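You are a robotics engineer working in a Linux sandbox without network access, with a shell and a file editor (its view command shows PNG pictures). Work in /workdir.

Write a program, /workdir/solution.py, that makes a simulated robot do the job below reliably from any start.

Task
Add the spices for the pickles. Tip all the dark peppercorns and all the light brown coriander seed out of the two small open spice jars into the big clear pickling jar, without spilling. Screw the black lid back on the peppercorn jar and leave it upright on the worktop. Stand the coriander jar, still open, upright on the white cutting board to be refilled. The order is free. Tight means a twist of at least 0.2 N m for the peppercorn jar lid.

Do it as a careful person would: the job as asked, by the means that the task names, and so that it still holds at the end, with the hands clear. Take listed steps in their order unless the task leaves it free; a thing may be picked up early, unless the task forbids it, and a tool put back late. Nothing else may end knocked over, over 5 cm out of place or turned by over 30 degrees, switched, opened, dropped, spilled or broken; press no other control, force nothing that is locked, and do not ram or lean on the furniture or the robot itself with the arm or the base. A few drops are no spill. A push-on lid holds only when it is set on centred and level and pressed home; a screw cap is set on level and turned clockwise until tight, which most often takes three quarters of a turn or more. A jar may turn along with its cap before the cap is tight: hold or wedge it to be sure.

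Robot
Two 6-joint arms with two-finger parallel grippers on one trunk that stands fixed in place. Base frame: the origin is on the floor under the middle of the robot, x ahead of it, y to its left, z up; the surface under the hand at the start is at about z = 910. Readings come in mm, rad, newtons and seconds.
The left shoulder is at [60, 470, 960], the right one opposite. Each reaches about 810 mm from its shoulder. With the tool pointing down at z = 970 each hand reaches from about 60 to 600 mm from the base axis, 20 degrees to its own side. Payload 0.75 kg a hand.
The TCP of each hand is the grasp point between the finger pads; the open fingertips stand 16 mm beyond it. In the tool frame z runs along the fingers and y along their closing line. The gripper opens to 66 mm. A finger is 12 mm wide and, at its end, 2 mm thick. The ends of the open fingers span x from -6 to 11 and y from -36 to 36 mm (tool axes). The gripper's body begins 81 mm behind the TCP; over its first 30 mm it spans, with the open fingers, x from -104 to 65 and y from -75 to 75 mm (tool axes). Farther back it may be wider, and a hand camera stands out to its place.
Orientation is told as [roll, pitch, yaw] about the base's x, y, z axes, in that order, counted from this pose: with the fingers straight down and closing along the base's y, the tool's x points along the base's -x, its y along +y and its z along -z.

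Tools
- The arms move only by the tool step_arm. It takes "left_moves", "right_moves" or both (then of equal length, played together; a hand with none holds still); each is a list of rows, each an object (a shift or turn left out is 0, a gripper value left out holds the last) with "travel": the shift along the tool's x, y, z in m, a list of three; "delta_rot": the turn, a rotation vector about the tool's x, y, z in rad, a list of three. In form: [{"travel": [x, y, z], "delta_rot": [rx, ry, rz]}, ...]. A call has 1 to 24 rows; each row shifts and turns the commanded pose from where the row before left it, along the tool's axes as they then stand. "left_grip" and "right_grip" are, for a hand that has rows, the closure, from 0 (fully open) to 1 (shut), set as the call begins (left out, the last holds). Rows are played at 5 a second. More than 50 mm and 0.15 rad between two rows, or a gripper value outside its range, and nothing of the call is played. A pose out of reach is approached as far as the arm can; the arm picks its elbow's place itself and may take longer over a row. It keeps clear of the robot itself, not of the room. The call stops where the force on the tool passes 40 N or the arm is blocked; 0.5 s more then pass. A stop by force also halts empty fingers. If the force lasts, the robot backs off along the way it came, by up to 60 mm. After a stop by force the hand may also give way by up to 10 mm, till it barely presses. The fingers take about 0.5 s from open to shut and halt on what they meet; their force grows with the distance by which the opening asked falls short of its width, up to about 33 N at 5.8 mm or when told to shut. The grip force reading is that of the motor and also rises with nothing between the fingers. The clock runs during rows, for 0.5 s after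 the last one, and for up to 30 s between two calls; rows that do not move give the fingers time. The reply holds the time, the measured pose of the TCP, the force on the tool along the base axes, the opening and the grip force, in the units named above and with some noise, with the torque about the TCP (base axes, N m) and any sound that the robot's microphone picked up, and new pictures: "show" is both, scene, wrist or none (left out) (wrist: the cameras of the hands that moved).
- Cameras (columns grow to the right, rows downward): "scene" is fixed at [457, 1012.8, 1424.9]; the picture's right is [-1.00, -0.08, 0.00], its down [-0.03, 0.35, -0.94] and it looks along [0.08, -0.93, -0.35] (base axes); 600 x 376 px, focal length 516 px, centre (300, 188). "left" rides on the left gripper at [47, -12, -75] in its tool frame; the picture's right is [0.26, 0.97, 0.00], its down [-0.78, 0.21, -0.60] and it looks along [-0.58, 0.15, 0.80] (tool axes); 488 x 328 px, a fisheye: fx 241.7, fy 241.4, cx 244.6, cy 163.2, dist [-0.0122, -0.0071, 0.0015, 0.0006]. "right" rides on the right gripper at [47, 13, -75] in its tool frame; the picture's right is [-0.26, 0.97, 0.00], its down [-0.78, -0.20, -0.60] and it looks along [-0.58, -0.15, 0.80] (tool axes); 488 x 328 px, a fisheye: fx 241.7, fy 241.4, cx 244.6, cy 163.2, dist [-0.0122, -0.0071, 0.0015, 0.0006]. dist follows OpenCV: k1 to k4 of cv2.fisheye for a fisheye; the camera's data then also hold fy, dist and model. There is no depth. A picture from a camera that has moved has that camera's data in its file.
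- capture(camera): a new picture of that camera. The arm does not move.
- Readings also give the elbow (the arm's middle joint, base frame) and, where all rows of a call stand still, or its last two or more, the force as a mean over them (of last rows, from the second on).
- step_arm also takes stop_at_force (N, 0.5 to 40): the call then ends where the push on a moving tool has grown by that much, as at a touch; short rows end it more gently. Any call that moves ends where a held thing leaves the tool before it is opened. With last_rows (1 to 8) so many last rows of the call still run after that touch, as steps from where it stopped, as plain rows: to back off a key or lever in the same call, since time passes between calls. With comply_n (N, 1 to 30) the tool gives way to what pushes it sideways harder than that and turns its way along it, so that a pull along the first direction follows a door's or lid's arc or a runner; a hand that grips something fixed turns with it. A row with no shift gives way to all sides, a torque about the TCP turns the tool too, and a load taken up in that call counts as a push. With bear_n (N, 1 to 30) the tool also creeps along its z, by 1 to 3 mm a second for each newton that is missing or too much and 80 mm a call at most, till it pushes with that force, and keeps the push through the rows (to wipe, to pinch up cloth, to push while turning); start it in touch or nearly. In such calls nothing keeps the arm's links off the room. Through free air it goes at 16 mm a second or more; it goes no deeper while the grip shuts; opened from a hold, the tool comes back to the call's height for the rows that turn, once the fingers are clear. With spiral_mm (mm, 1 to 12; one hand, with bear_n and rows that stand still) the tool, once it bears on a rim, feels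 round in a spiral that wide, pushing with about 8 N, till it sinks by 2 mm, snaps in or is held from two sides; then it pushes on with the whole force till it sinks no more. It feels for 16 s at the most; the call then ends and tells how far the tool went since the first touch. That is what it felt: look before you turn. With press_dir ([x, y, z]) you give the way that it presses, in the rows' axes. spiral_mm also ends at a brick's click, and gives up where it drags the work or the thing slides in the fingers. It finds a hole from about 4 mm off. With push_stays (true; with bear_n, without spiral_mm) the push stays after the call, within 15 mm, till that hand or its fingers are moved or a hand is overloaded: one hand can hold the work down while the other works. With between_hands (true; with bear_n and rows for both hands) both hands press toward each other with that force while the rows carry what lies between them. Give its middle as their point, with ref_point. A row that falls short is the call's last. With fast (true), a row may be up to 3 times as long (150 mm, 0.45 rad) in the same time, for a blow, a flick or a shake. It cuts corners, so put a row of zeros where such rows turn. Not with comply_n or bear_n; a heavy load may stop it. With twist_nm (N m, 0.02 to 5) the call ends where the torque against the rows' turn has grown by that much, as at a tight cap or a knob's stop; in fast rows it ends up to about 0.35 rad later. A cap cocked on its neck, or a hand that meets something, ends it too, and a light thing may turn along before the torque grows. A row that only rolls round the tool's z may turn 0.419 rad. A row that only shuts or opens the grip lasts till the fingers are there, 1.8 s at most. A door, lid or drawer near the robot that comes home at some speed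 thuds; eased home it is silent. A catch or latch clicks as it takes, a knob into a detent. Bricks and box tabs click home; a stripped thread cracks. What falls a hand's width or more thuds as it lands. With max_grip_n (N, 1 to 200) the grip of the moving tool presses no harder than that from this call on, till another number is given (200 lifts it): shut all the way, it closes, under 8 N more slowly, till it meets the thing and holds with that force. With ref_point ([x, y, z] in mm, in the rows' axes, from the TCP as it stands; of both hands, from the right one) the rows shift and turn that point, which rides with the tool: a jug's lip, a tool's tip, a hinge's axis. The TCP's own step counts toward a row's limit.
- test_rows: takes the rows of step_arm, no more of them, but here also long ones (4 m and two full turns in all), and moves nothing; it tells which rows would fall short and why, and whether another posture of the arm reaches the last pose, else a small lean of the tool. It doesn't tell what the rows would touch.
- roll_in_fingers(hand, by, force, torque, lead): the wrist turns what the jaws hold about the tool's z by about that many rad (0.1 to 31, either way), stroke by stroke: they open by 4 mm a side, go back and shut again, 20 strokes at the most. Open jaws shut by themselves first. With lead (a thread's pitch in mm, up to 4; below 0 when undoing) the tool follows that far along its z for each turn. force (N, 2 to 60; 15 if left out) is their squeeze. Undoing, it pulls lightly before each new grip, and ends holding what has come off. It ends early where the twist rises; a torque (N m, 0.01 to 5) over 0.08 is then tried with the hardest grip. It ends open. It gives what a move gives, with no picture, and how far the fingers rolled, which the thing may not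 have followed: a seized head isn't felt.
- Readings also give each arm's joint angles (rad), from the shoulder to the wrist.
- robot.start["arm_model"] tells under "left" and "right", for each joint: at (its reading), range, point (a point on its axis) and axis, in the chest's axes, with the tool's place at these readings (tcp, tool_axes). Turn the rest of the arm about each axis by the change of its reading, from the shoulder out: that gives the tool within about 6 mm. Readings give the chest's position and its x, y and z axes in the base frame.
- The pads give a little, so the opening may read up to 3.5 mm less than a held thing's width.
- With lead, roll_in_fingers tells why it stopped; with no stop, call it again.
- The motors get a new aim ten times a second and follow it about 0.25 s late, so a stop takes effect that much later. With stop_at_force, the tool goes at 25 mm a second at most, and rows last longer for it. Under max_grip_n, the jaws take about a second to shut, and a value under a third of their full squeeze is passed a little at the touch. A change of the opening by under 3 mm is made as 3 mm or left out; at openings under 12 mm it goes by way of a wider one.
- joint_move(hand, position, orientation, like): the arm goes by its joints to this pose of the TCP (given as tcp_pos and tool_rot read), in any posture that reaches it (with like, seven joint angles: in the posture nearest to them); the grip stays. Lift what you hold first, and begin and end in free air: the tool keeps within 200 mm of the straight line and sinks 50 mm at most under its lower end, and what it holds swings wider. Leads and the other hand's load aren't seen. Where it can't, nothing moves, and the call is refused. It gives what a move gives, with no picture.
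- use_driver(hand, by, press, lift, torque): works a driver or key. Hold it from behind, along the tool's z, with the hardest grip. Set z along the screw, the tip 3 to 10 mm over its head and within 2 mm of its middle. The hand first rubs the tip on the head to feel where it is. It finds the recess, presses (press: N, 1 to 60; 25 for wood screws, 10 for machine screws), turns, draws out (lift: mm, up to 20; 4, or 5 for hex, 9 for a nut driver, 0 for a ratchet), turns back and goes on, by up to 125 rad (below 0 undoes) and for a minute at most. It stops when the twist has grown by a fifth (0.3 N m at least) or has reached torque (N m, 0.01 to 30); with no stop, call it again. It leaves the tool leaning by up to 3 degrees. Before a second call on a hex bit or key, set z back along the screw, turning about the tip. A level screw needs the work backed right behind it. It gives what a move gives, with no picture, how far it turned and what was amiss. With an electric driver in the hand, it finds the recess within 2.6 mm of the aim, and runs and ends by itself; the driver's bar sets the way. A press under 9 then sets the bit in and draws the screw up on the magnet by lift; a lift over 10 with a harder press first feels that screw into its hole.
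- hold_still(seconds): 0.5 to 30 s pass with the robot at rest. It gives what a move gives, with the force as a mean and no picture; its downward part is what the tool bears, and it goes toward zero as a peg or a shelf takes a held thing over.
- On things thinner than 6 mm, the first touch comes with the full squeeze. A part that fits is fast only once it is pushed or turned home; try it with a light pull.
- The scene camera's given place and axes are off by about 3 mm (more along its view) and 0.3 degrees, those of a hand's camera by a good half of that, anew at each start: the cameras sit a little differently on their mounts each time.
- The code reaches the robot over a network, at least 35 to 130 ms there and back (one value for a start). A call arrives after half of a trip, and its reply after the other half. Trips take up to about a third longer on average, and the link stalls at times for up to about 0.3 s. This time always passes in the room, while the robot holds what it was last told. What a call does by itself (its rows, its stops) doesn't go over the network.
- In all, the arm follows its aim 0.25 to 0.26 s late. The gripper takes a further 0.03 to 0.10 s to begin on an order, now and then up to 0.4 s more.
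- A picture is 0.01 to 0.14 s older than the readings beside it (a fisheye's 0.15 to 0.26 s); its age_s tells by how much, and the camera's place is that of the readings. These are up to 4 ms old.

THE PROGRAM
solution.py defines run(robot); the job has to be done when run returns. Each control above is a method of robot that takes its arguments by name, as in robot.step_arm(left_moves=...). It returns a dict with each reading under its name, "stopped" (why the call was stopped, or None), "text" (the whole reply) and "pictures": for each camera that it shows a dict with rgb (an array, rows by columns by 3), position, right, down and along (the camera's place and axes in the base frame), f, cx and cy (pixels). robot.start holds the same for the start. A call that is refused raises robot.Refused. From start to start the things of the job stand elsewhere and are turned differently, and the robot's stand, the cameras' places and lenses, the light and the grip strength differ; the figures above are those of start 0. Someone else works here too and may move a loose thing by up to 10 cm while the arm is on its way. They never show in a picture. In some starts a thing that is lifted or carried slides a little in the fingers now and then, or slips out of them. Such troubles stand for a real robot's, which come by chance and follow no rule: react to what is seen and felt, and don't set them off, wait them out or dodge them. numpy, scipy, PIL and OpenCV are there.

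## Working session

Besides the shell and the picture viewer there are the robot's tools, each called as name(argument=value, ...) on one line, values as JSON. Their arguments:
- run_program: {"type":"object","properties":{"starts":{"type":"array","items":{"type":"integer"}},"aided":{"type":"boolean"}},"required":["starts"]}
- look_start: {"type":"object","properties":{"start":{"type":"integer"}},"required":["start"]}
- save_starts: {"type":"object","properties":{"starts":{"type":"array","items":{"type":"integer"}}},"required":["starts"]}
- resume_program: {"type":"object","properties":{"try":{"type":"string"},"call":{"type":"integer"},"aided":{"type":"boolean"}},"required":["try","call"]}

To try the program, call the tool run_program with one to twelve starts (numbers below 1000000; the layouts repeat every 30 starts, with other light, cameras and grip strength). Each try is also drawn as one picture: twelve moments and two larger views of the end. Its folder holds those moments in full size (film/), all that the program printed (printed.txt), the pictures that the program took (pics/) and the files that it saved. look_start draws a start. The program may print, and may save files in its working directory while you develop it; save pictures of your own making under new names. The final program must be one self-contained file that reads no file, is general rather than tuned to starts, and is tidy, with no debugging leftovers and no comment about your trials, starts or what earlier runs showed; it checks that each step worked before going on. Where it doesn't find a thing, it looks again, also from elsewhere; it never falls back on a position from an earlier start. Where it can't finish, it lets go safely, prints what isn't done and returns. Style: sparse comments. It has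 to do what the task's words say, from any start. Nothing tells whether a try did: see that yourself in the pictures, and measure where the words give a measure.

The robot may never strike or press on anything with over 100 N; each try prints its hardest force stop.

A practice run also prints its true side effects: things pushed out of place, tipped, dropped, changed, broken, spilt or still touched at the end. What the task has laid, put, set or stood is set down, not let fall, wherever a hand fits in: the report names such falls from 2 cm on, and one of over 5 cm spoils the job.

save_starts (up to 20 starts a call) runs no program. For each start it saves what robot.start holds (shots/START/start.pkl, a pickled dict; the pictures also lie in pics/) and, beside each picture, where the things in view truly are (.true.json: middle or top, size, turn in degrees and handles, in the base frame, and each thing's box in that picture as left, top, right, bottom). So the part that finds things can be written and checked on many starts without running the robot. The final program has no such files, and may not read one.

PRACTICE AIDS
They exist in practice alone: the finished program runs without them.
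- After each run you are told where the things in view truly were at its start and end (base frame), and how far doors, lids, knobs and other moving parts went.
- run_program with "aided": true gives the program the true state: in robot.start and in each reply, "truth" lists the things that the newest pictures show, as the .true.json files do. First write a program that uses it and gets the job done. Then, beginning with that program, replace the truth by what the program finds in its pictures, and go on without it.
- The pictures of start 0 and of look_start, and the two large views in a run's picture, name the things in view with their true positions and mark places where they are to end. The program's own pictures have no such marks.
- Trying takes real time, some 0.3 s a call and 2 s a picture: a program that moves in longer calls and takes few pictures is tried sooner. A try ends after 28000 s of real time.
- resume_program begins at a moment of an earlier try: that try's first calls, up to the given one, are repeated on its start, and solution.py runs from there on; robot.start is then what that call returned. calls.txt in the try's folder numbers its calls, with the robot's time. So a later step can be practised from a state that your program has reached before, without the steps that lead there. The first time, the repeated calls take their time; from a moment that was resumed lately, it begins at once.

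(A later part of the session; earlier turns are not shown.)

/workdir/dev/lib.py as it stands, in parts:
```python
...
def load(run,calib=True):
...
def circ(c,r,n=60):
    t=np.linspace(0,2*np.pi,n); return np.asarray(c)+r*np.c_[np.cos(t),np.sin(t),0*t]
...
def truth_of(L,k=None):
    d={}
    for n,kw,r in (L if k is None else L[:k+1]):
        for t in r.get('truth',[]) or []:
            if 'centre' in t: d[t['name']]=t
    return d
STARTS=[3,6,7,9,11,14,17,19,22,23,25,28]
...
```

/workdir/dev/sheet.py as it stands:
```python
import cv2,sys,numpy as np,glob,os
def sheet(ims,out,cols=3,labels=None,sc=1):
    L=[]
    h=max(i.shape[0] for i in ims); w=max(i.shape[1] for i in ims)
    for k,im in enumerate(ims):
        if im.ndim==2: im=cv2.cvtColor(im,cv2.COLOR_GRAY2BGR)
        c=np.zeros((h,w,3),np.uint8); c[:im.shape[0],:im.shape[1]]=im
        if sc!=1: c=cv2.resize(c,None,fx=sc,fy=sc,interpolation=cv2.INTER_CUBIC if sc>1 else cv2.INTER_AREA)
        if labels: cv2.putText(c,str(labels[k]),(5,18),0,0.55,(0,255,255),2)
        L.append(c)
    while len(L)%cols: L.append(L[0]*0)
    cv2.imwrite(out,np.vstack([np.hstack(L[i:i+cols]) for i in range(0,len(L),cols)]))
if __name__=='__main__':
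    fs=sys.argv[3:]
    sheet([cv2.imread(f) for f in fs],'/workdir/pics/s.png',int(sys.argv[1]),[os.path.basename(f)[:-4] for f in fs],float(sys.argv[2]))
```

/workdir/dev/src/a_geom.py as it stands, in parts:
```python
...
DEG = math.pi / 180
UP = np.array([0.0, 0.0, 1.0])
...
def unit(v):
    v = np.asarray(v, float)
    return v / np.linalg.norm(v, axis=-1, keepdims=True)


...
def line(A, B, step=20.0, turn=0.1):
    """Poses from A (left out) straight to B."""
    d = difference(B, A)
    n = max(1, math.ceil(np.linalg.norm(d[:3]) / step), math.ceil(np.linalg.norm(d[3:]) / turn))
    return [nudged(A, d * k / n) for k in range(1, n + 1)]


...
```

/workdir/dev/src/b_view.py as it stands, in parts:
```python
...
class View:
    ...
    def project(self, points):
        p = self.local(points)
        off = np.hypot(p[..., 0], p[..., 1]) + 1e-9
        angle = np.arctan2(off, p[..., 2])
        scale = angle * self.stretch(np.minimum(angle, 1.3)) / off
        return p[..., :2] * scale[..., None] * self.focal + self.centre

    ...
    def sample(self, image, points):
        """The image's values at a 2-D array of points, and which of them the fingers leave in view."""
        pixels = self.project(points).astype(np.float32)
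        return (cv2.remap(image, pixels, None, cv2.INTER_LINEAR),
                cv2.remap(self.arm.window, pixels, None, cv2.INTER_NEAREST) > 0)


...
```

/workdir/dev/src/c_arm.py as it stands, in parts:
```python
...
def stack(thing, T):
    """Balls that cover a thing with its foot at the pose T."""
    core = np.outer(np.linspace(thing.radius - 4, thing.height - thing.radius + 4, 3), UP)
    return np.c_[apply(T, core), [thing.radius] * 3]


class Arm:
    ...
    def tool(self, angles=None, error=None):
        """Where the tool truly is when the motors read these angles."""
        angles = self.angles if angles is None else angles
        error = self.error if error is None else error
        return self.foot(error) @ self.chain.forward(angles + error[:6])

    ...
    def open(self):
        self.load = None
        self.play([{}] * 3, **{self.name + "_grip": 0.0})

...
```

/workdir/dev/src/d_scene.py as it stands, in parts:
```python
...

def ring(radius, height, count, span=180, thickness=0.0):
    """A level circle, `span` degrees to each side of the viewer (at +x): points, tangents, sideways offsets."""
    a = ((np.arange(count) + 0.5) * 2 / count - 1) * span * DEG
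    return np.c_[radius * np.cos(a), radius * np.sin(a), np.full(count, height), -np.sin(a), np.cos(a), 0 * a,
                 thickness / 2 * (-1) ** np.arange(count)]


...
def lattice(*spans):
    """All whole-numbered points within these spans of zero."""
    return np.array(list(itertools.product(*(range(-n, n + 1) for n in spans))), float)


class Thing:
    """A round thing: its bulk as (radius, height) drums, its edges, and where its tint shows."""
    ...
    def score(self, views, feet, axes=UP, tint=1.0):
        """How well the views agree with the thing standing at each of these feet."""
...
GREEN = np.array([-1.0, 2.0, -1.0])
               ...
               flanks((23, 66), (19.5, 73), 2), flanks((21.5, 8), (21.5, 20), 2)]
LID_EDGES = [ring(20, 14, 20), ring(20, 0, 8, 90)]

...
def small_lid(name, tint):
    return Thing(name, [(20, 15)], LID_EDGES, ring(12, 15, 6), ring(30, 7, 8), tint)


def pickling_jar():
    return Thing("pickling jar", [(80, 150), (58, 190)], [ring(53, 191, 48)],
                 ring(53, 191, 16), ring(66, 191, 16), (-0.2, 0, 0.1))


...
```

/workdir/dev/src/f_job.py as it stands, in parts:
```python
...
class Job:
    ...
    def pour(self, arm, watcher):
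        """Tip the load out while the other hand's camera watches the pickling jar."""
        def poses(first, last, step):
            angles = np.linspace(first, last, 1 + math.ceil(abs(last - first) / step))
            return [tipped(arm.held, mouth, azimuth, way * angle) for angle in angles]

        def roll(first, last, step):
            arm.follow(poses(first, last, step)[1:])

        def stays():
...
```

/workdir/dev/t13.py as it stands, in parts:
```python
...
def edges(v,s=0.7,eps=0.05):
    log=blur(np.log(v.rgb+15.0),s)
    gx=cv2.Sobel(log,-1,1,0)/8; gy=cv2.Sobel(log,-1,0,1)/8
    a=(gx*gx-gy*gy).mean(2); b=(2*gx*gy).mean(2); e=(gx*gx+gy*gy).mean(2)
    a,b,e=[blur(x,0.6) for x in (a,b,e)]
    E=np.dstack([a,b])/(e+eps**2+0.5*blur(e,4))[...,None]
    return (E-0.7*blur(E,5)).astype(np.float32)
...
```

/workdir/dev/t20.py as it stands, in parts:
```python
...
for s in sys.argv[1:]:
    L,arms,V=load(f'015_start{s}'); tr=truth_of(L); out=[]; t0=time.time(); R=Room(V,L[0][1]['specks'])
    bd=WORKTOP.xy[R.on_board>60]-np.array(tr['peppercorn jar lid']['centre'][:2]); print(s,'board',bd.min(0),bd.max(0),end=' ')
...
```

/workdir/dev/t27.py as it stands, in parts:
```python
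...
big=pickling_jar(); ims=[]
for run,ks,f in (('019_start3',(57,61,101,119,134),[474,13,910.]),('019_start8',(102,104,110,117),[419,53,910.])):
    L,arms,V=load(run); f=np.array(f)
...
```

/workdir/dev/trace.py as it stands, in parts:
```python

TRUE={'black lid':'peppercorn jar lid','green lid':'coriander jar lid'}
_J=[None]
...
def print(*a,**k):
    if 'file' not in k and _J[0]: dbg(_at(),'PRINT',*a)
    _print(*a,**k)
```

View /workdir/pics/s.png

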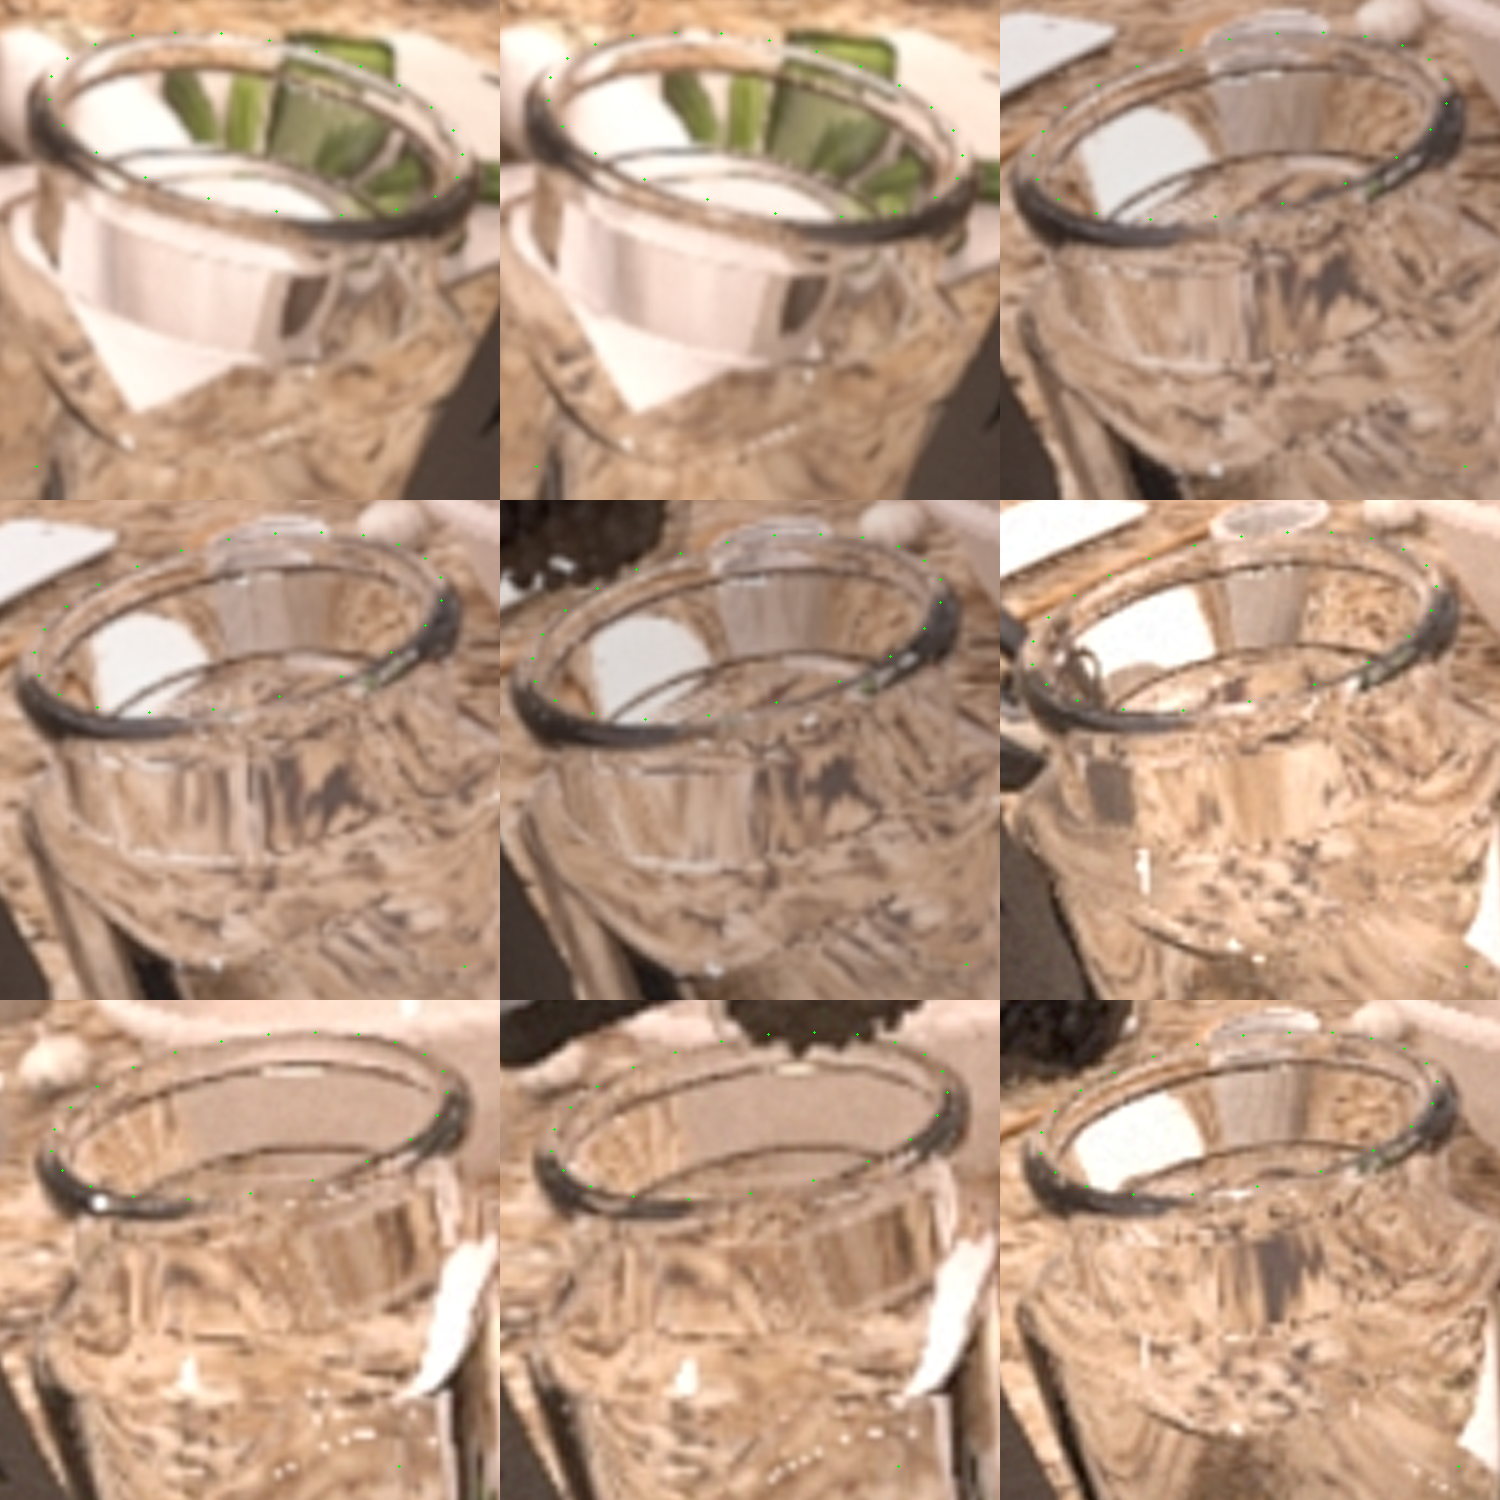

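```bash
cd /workdir/dev; cat > t28.py <<'E'
exec(open('lib.py').read())
big=pickling_jar()
R=np.arange(42,66,0.5); H=np.arange(150,200,0.5)
acc=np.zeros((3,3,len(H),len(R))); cnt=np.zeros((3,3))
for run in [f'015_start{s}' for s in STARTS]+['019_start3','019_start8']:
    L,arms,V=load(run); t=truth_of(L); 
    # frame offset from lids
    off=[]
    for nm,tint in (('peppercorn jar lid',(-0.1,-0.4,0.35)),('coriander jar lid',0.6*GREEN)):
        t0=truth_of(L,40)
        if nm not in t0: continue
        th=small_lid('x',tint); f=np.r_[t0[nm]['centre'][:2],910]; g=f+lattice(14,14,0); off.append(g[th.score(V[:18],g).argmax()]-f)
    f=np.r_[truth_of(L,40)['pickling jar']['centre'][:2],910]+np.mean(off,0)
    g=f+lattice(4,4,0)*.7; f=g[big.score(V[:18],g).argmax()]
    for v in V:
        e=v.T[:3,3]-(f+188*UP); far=np.linalg.norm(e); el=np.degrees(np.arcsin(e[2]/far))
        if far>480 or el<15 or not v.sample(v.gray,circ(f+188*UP,60,12)[None])[1].all(): continue
        b=0 if el<33 else 1 if el<50 else 2
        az=np.arctan2(e[1],e[0])
        for s,angs in enumerate((np.arange(-45,46,9),np.r_[np.arange(60,121,10),-np.arange(60,121,10)],np.arange(135,226,9))):
            a=az+angs*DEG; rr,hh=np.meshgrid(R,H)
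            P=f+np.stack([rr.ravel()[:,None]*np.cos(a),rr.ravel()[:,None]*np.sin(a),hh.ravel()[:,None]+0*a],-1)
            dx,dy=unit(v.project(P+np.c_[-np.sin(a),np.cos(a),0*a])-v.project(P)).transpose(2,0,1)
            E,seen=v.sample(v.edges(1),P)
            acc[b,s]+=(E[...,0]*(dx*dx-dy*dy)+E[...,1]*2*dx*dy).mean(1).reshape(rr.shape); cnt[b,s]+=1
print(cnt)
ims=[]
for b in range(3):
    for s in range(3):
        m=acc[b,s]/max(1,cnt[b,s]); k=np.unravel_index(m.argmax(),m.shape); print(b,s,'%.2f'%m.max(),R[k[1]],H[k[0]])
        im=cv2.resize(cv2.applyColorMap(np.clip(m[::-1]*600+60,0,255).astype(np.uint8),cv2.COLORMAP_TURBO),None,fx=4,fy=4,interpolation=0)
        for h in range(150,200,10): cv2.putText(im,str(h),(0,int((199.5-h)*8)+4),0,.35,(255,255,255)); cv2.line(im,(25,int((199.5-h)*8)+2),(192,int((199.5-h)*8)+2),(255,255,255))
        for r in (50,60): cv2.line(im,(int((r-42)*8)+2,0),(int((r-42)*8)+2,400),(255,255,255))
        ims.append(im)
sheet(ims,'/workdir/pics/s.png',9,[f'{b}{s}' for b in 'LMH' for s in ('near','side','far')],1)
E
python3 t28.py
```

```text
[[43. 43. 43.]
 [70. 70. 70.]
 [15. 15. 15.]]
0 0 0.30 65.0 191.5
0 1 0.33 59.0 185.0
0 2 0.32 48.5 155.5
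1 0 0.49 60.5 189.0
1 1 0.31 59.0 185.0
1 2 0.36 48.0 157.0
2 0 0.54 59.5 187.0
2 1 0.30 58.5 182.5
2 2 0.44 43.0 162.5
```

View /workdir/pics/s.png

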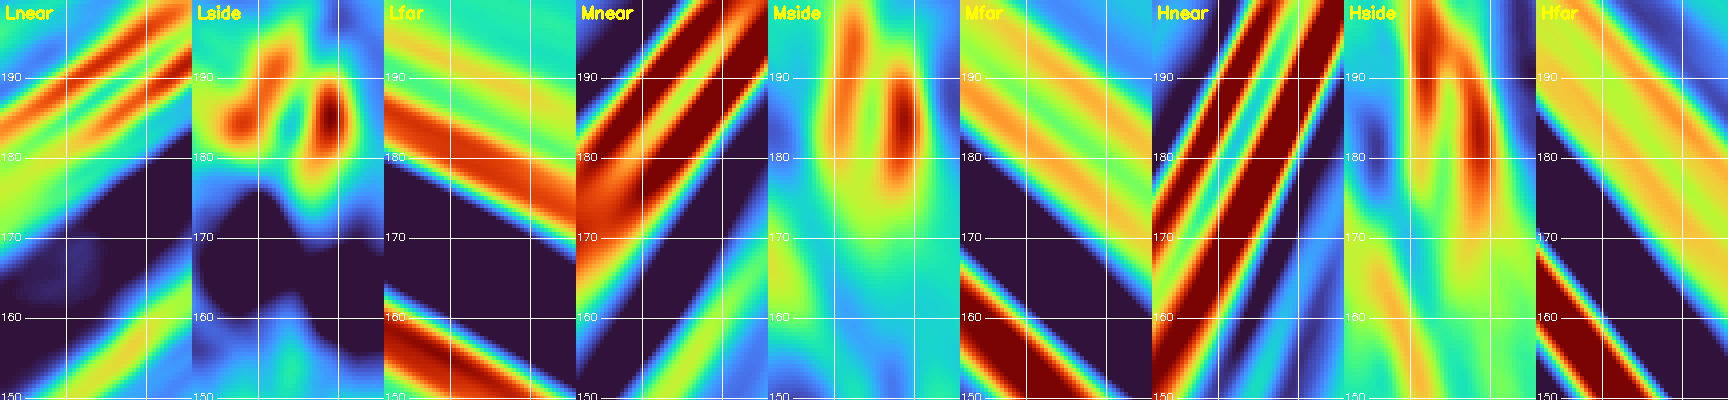

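```bash
cd /workdir/dev; cat > t29.py <<'E'
exec(open('lib.py').read())
def arc(r,h,n,a0,a1,th=0,vert=False):
    a=np.linspace(a0,a1,n)*DEG
    T=np.c_[0*a,0*a,1+0*a] if vert else np.c_[-np.sin(a),np.cos(a),0*a]
    return np.c_[r*np.cos(a),r*np.sin(a),np.full(n,h),T,th/2*(-1)**np.arange(n)]
def mk(edges): return Thing("pickling jar", [(80, 150), (58, 190)], edges,ring(53, 191, 16), ring(66, 191, 16), (-0.2, 0, 0.1))
M={'old':mk([ring(53,191,48)]),
 'bead':mk([ring(55.3,186.5,48,thickness=7)]),
 'bead+':mk([ring(55.3,186.5,40,thickness=7),arc(50,180,8,125,235),arc(50,155.5,8,135,225)]),
 'bead++':mk([ring(55.3,186.5,40,thickness=7),arc(50,180,8,125,235),arc(50,155.5,8,135,225),arc(50,168,6,135,225,0,True),arc(55,170,6,-50,50,0,True)]),
 'b186':mk([ring(55.3,185.5,40,thickness=6.5),arc(50,180,8,125,235),arc(50,155.5,8,135,225),arc(50,168,6,135,225,0,True),arc(55,170,6,-50,50,0,True)]),
}
res={k:[] for k in M}
for run in [f'015_start{s}' for s in STARTS[::2]]+['019_start3','019_start8']:
    L,arms,V=load(run)
    f=np.r_[truth_of(L,40)['pickling jar']['centre'][:2],910]
    g=f+lattice(14,14,0); f=g[M['bead++'].score(V[:18],g,tint=0).argmax()]
    for v in V:
        e=v.T[:3,3]-(f+188*UP); far=np.linalg.norm(e); el=np.degrees(np.arcsin(e[2]/far))
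        if far>420 or el<15 or not v.sample(v.gray,circ(f+188*UP,60,12)[None])[1].all(): continue
        g=f+lattice(8,8,0); bad=f+lattice(32,32,0)*3; bad=bad[np.linalg.norm(bad-f,axis=1)>20]
        for k,m in M.items():
            s=m.score([v],g,tint=0); res[k].append((el,s.max(),m.score([v],bad,tint=0).max(),np.linalg.norm(g[s.argmax()]-f)))
for k,r in res.items():
    r=np.array(r)
    for lo,hi in((15,33),(33,90)):
        q=r[(r[:,0]>lo)&(r[:,0]<=hi)]
        print(k,lo,len(q),'true',np.percentile(q[:,1],[0,10,50]),'false',np.percentile(q[:,2],[50,90,100]),'gap',np.percentile(q[:,1]-q[:,2],[0,10,50]),'err',np.percentile(q[:,3],[50,90,100]))
E
python3 t29.py
```

```text
old 15 23 true [0.15 0.16 0.21] false [0.18 0.19 0.22] gap [-0.04 -0.03  0.04] err [1.41 4.64 8.54]
old 33 41 true [0.17 0.22 0.25] false [0.16 0.18 0.2 ] gap [0.   0.05 0.1 ] err [ 2.83  9.43 10.63]
bead 15 23 true [0.14 0.16 0.18] false [0.14 0.16 0.17] gap [-0.02  0.01  0.04] err [2.24 7.47 8.94]
bead 33 41 true [0.18 0.21 0.24] false [0.11 0.13 0.17] gap [0.06 0.09 0.12] err [1.   2.24 7.62]
bead+ 15 23 true [0.18 0.19 0.21] false [0.12 0.14 0.17] gap [0.03 0.06 0.09] err [1.41 2.83 3.16]
bead+ 33 41 true [0.18 0.2  0.23] false [0.1  0.12 0.13] gap [0.08 0.09 0.14] err [1.   2.24 3.16]
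bead++ 15 23 true [0.16 0.17 0.19] false [0.12 0.13 0.16] gap [0.04 0.06 0.08] err [1.41 2.71 3.16]
bead++ 33 41 true [0.15 0.17 0.2 ] false [0.09 0.11 0.12] gap [0.06 0.08 0.11] err [1.41 2.24 3.  ]
b186 15 23 true [0.16 0.17 0.19] false [0.11 0.12 0.16] gap [0.03 0.05 0.08] err [3.16 7.91 8.54]
b186 33 41 true [0.15 0.17 0.2 ] false [0.1  0.11 0.12] gap [0.07 0.08 0.11] err [1.41 3.   5.66]
```

```bash
cd /workdir/dev; cat > t27.py <<'E'
exec(open('lib.py').read())
L,arms,V=load('019_start3'); ims=[]; lab=[]
for v in V:
    if v.call>=199:
        t=truth_of(L,v.call); print(v.call,v.arm.name,t['peppercorn jar']['centre'],t['peppercorn jar']['tilt'],t['peppercorn jar'].get('turn'),t['peppercorn jar lid']['centre'],t['peppercorn jar lid']['tilt'],t['peppercorn jar lid'].get('turn'),v.arm.tool(v.angles)[:3,3],v.width)
        if v.call>=199 and v.call not in(204,208):
            ims.append((255*(v.rgb/255.)**0.55).astype(np.uint8)[::-1,::-1,::-1][:,64:424]); lab.append(f'{v.call} {v.arm.name}')
sheet(ims,'/workdir/pics/s.png',4,lab,1.25)
print(L[230][2]['text'][-700:]); print(t['peppercorn jar'])
E
python3 t27.py
```

```text
199 right [326.0, 212.0, 956.0] 0 None [439.0, 185.0, 917.0] 0 None [324.94 208.77 973.84] 65.6
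202 right [325.0, 213.0, 957.0] 1 None [439.0, 185.0, 917.0] 0 None [329.8  216.61 973.08] 43.2
204 left [325.0, 213.0, 957.0] 1 None [439.0, 185.0, 917.0] 0 None [ 334.    276.62 1047.52] 65.9
208 left [326.0, 213.0, 957.0] 1 None [439.0, 185.0, 917.0] 0 None [442.31 183.37 999.49] 65.9
211 left [326.0, 213.0, 957.0] 1 None [439.0, 185.0, 917.0] 0 None [439.8  185.22 929.77] 65.9
214 left [326.0, 214.0, 957.0] 1 None [439.0, 185.0, 918.0] 0 None [441.2  184.3  929.57] 39.4
220 left [326.0, 214.0, 957.0] 1 None [335.0, 208.0, 1066.0] 0 None [ 337.05  207.92 1078.36] 39.4
227 left [326.0, 214.0, 957.0] 1 None [328.0, 212.0, 1019.0] 1 None [ 330.24  210.89 1031.28] 39.4
228 right [326.0, 214.0, 957.0] 1 None [328.0, 211.0, 1020.0] 1 None [330.6  217.22 973.27] 43.2
231 right [328.0, 213.0, 957.0] 0 None [330.0, 210.0, 1004.0] 22 None [333.29 216.1  973.09] 43.2
233 right [335.0, 210.0, 957.0] 1 None [333.0, 211.0, 1004.0] 23 None [340.46 213.06 973.13] 43.2
240 right [335.0, 210.0, 957.0] 2 None [337.0, 209.0, 1002.0] 2 None [340.36 212.86 973.33] 43.2
250 right [332.0, 211.0, 957.0] 1 None [332.0, 210.0, 1000.0] 1 None [337.18 214.27 972.91] 43.2
261 right [326.0, 201.0, 957.0] 1 None [327.0, 201.0, 999.0] 1 None [339.37 213.67 972.93] 40.5
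ght_tcp_pos: [329.1, 217.8, 976.9]
right_tool_rot: [0.821, -1.456, 0.037]
right_wrist_force: [0.6, 2.5, 1.1]
right_mean force: [0.75, 1.05, 2.66]
right_ft_torque: [-0.22, 0.19, 0.09]
right_gripper_width: 43.2
right_finger_force: 33.0
right_joint angles: [1.318, 0.911, 0.0, 1.016, -2.065, 0.524, 2.25]
right_elbow: [128.8, -205.0, 1097.1]
left joints allow a turn about the tool's z of: [5.76, -0.175]
the left tool went since the first touch: [2.3, -1.8, -7.4]
chest position: [-0.1, -0.1, 960.1]
chest axes: [[1.0, 0.0, 0.0001], [0.0, 1.0, 0.0001], [-0.0001, -0.0001, 1.0]]
stopped in row 4 (left hand): it sank and bears again, or is held from two sides; the commanded pose is now the measured one
{'name': 'peppercorn jar', 'centre': [326.0, 201.0, 957.0], 'size': [48.0, 48.0, 93.0], 'yaw': -31.0, 'tilt': 1, 'foot_top_z': [910.0, 1004.0]}
```

View /workdir/pics/s.png

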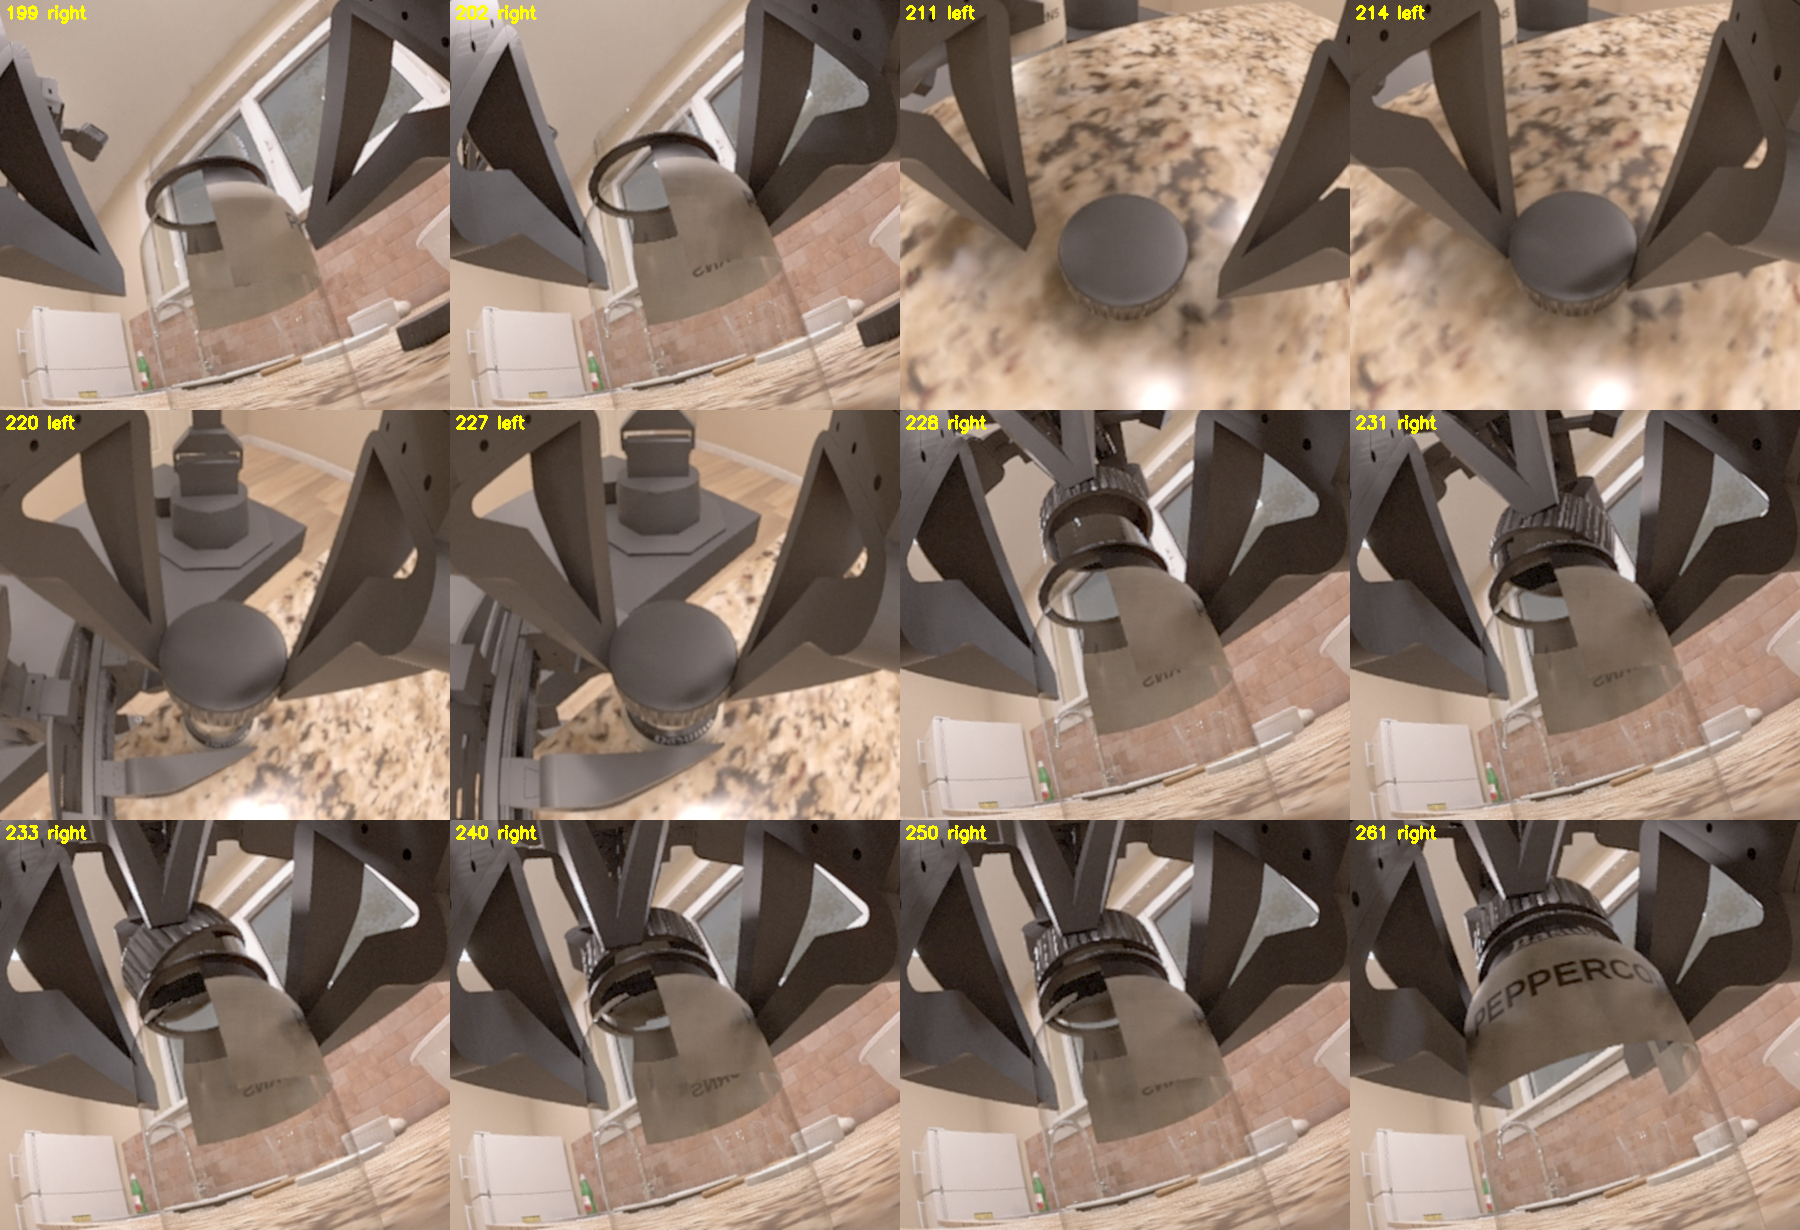

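```bash
cd /workdir/runs; python3 - <<'E'
import pickle,glob,numpy as np
for d in sorted(glob.glob('01[2-4]_start0'))+['019_start3']:
    L=pickle.load(open(d+'/log.pkl','rb')); print(d)
    for i,(n,k,r) in enumerate(L):
        if 'twist_nm' in k or n=='roll_in_fingers':
            rows=k.get('left_moves',[]); p=L[i-1][2]
            tr={t['name']:t for rr in L[i:i+3][::-1] for t in rr[2].get('truth',[]) or []}
            print(i,{a:b for a,b in k.items() if 'moves' not in a},len(rows),'cmd %.2f'%sum(x.get('delta_rot',[0,0,0])[2] for x in rows),'got %.2f'%(r['left_joint angles'][6]-p['left_joint angles'][6]),'Mz',p['left_ft_torque'][2],r['left_ft_torque'][2],'R',p['right_ft_torque'][2],r['right_ft_torque'][2],'w',r['right_gripper_width'],(r['stopped'] or '')[:75],[tr[x]['yaw'] for x in('peppercorn jar','peppercorn jar lid') if x in tr])
E
```

```text
012_start0
013_start0
187 {'bear_n': 8, 'twist_nm': 0.3} 5 cmd 0.50 got -0.49 Mz 0.02 0.05 R 0.02 -0.08 w 45.6  [67.0, 63.0]
189 {'bear_n': 8, 'twist_nm': 0.3} 5 cmd 0.50 got -0.49 Mz -0.03 0.08 R -0.04 0.25 w 45.6  [67.0, 35.0]
191 {'bear_n': 8, 'twist_nm': 0.3} 5 cmd 0.50 got -0.50 Mz 0.05 0.05 R 0.15 0.05 w 45.6  [66.0, 6.0]
193 {'bear_n': 8, 'twist_nm': 0.3} 5 cmd 0.50 got -0.50 Mz 0.03 0.06 R -0.1 -0.22 w 45.3  [66.0, -23.0]
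195 {'bear_n': 8, 'twist_nm': 0.3} 5 cmd 0.50 got -0.50 Mz 0.05 0.06 R -0.19 -0.33 w 45.3  [66.0, -52.0]
197 {'bear_n': 8, 'twist_nm': 0.3} 5 cmd 0.50 got -0.50 Mz 0.09 0.1 R -0.29 -0.3 w 45.3  [66.0, -81.0]
014_start0
187 {'bear_n': 8, 'twist_nm': 0.3} 5 cmd 0.50 got -0.49 Mz 0.02 0.05 R 0.02 -0.08 w 45.6  [67.0, 63.0]
189 {'bear_n': 8, 'twist_nm': 0.3} 5 cmd 0.50 got -0.49 Mz -0.03 0.08 R -0.04 0.25 w 45.6  [67.0, 35.0]
191 {'bear_n': 8, 'twist_nm': 0.3} 5 cmd 0.50 got -0.50 Mz 0.05 0.05 R 0.15 0.05 w 45.6  [66.0, 6.0]
193 {'bear_n': 8, 'twist_nm': 0.3} 5 cmd 0.50 got -0.50 Mz 0.03 0.06 R -0.1 -0.22 w 45.3  [66.0, -23.0]
195 {'bear_n': 8, 'twist_nm': 0.3} 5 cmd 0.50 got -0.50 Mz 0.05 0.06 R -0.19 -0.33 w 45.3  [66.0, -52.0]
197 {'bear_n': 8, 'twist_nm': 0.3} 5 cmd 0.50 got -0.50 Mz 0.09 0.1 R -0.29 -0.3 w 45.3  [66.0, -81.0]
203 {'bear_n': 3, 'twist_nm': 0.35} 5 cmd 0.50 got -0.49 Mz 0.02 0.1 R 0.04 0.02 w 45.3  [66.0, -109.0]
205 {'bear_n': 3, 'twist_nm': 0.35} 5 cmd 0.50 got -0.50 Mz 0.1 0.07 R -0.03 0.26 w 45.3  [66.0, -137.0]
207 {'bear_n': 3, 'twist_nm': 0.35} 5 cmd 0.50 got -0.50 Mz 0.08 0.05 R 0.09 0.12 w 45.3  [66.0, -165.0]
209 {'bear_n': 3, 'twist_nm': 0.35} 5 cmd 0.50 got -0.49 Mz 0.01 0.18 R 0.04 -0.24 w 45.0  [65.0, 167.0]
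211 {'bear_n': 3, 'twist_nm': 0.35} 5 cmd 0.50 got -0.47 Mz 0.21 0.59 R -0.12 -0.6 w 44.3  [57.0, 140.0]
213 {'bear_n': 3, 'twist_nm': 0.35} 5 cmd 0.50 got -0.51 Mz 0.54 0.32 R -0.48 -0.54 w 43.1  [45.0, 120.0]
219 {'bear_n': 3, 'twist_nm': 0.35} 5 cmd 0.50 got -0.48 Mz -0.1 0.08 R 0.45 0.73 w 42.8  [42.0, 118.0]
221 {'bear_n': 3, 'twist_nm': 0.35} 5 cmd 0.50 got -0.50 Mz 0.02 -0.04 R 0.58 0.24 w 42.5  [47.0, 123.0]
223 {'bear_n': 3, 'twist_nm': 0.35} 5 cmd 0.50 got -0.49 Mz -0.07 -0.02 R 0.32 0.04 w 42.5  [50.0, 126.0]
225 {'bear_n': 3, 'twist_nm': 0.35} 5 cmd 0.50 got -0.49 Mz 0.02 0.09 R 0.18 0.31 w 42.2  [51.0, 127.0]
227 {'bear_n': 3, 'twist_nm': 0.35} 5 cmd 0.50 got -0.50 Mz 0.07 0.14 R 0.09 0.29 w 42.2  [52.0, 127.0]
229 {'bear_n': 3, 'twist_nm': 0.35} 5 cmd 0.50 got -0.51 Mz 0.07 -0.06 R 0.08 0.06 w 41.9  [56.0, 131.0]
231 {'hand': 'left', 'by': 3, 'torque': 0.4, 'lead': 3} 0 cmd 0.00 got 0.00 Mz -0.07 -0.06 R 0.05 -0.06 w 41.9 the jaws are shut, and hold nothing [57.0, 131.0]
019_start3
232 {'twist_nm': 0.3} 24 cmd 2.75 got -2.74 Mz -0.01 0.17 R 0.15 0.08 w 43.2  [61.0, 2.0]
239 {'twist_nm': 0.3} 24 cmd 2.77 got -2.76 Mz 0.02 0.12 R -0.09 0.02 w 43.2  [61.0, -163.0]
249 {'twist_nm': 0.3} 24 cmd 2.76 got -2.76 Mz 0.04 0.11 R -0.19 0.0 w 43.2  [62.0, 39.0]
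260 {'twist_nm': 0.3} 24 cmd 2.76 got -2.73 Mz -0.02 0.64 R -0.04 -0.29 w 40.5  [-31.0, -116.0]
```

```bash
cd /workdir/dev
python3 - <<'E'
p='src/d_scene.py'; s=open(p).read()
s=s.replace('''def ring(radius, height, count, span=180, thickness=0.0):
    """A level circle, `span` degrees to each side of the viewer (at +x): points, tangents, sideways offsets."""
    a = ((np.arange(count) + 0.5) * 2 / count - 1) * span * DEG
''','''def ring(radius, height, count, middle=0, span=360, thickness=0.0):
    """A level circle or arc, in degrees from the viewer (at +x): points, tangents, sideways offsets."""
    a = (middle + ((np.arange(count) + 0.5) / count - 0.5) * span) * DEG
''')
s=s.replace("ring(20, 0, 8, 90)","ring(20, 0, 8, 0, 180)")
s=s.replace('''    return Thing("pickling jar", [(80, 150), (58, 190)], [ring(53, 191, 48)],
                 ring(53, 191, 16), ring(66, 191, 16), (-0.2, 0, 0.1))''','''    edges = [ring(55.3, 186.5, 40, thickness=7), ring(50, 180, 8, 180, 125), ring(50, 155.5, 8, 180, 100)]
    return Thing("pickling jar", [(80, 150), (59, 190)], edges, ring(55.3, 186.5, 16), ring(68, 190, 16),
                 (-0.2, 0, 0.1))''')
open(p,'w').write(s)
E
cat > t29.py <<'E'
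exec(open('lib.py').read())
m=pickling_jar(); res={0:[],1:[],2:[]}
for run in [f'015_start{s}' for s in STARTS]+['019_start3','019_start8']:
    L,arms,V=load(run)
    f=np.r_[truth_of(L,40)['pickling jar']['centre'][:2],910]
    g=f+lattice(14,14,0); s=m.score(V[:18],g); f=g[s.argmax()]; print(run,'%.2f'%s.max(),end=' ')
    for v in V:
        e=v.T[:3,3]-(f+188*UP); far=np.linalg.norm(e); el=np.degrees(np.arcsin(e[2]/far))
        if far>420 or el<15 or not v.sample(v.gray,circ(f+188*UP,60,12)[None])[1].all(): continue
        g=f+lattice(8,8,0); bad=f+lattice(32,32,0)*3; bad=bad[np.linalg.norm(bad-f,axis=1)>20]
        for k in res:
            s=m.score([v],g,tint=k); res[k].append((el,s.max(),m.score([v],bad,tint=k).max(),np.linalg.norm(g[s.argmax()]-f)))
print()
for k,r in res.items():
    r=np.array(r)
    for lo,hi in((15,33),(33,90)):
        q=r[(r[:,0]>lo)&(r[:,0]<=hi)]
        print(k,lo,len(q),'true',np.percentile(q[:,1],[0,10,50]),'false',np.percentile(q[:,2],[50,90,100]),'gap',np.percentile(q[:,1]-q[:,2],[0,10,50]),'err',np.percentile(q[:,3],[50,90,100]))
E
python3 t29.py
```

```text
015_start3 0.21 015_start6 0.18 015_start7 0.21 015_start9 0.21 015_start11 0.22 015_start14 0.23 015_start17 0.21 015_start19 0.23 015_start22 0.23 015_start23 0.20 015_start25 0.24 015_start28 0.22 019_start3 0.21 019_start8 0.20 
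0 15 27 true [0.18 0.19 0.21] false [0.12 0.14 0.17] gap [0.02 0.06 0.09] err [1.41 2.83 3.16]
0 33 65 true [0.14 0.2  0.24] false [0.1  0.12 0.14] gap [0.06 0.1  0.14] err [1.   2.24 3.16]
1 15 27 true [0.2  0.21 0.23] false [0.12 0.15 0.18] gap [0.03 0.07 0.11] err [1.   2.83 3.16]
1 33 65 true [0.17 0.23 0.27] false [0.1  0.12 0.14] gap [0.09 0.12 0.17] err [1.   2.14 3.16]
2 15 27 true [0.21 0.23 0.26] false [0.12 0.16 0.2 ] gap [0.03 0.08 0.14] err [1.   2.83 6.32]
2 33 65 true [0.21 0.25 0.31] false [0.11 0.13 0.14] gap [0.09 0.13 0.2 ] err [1.   2.24 4.12]
```

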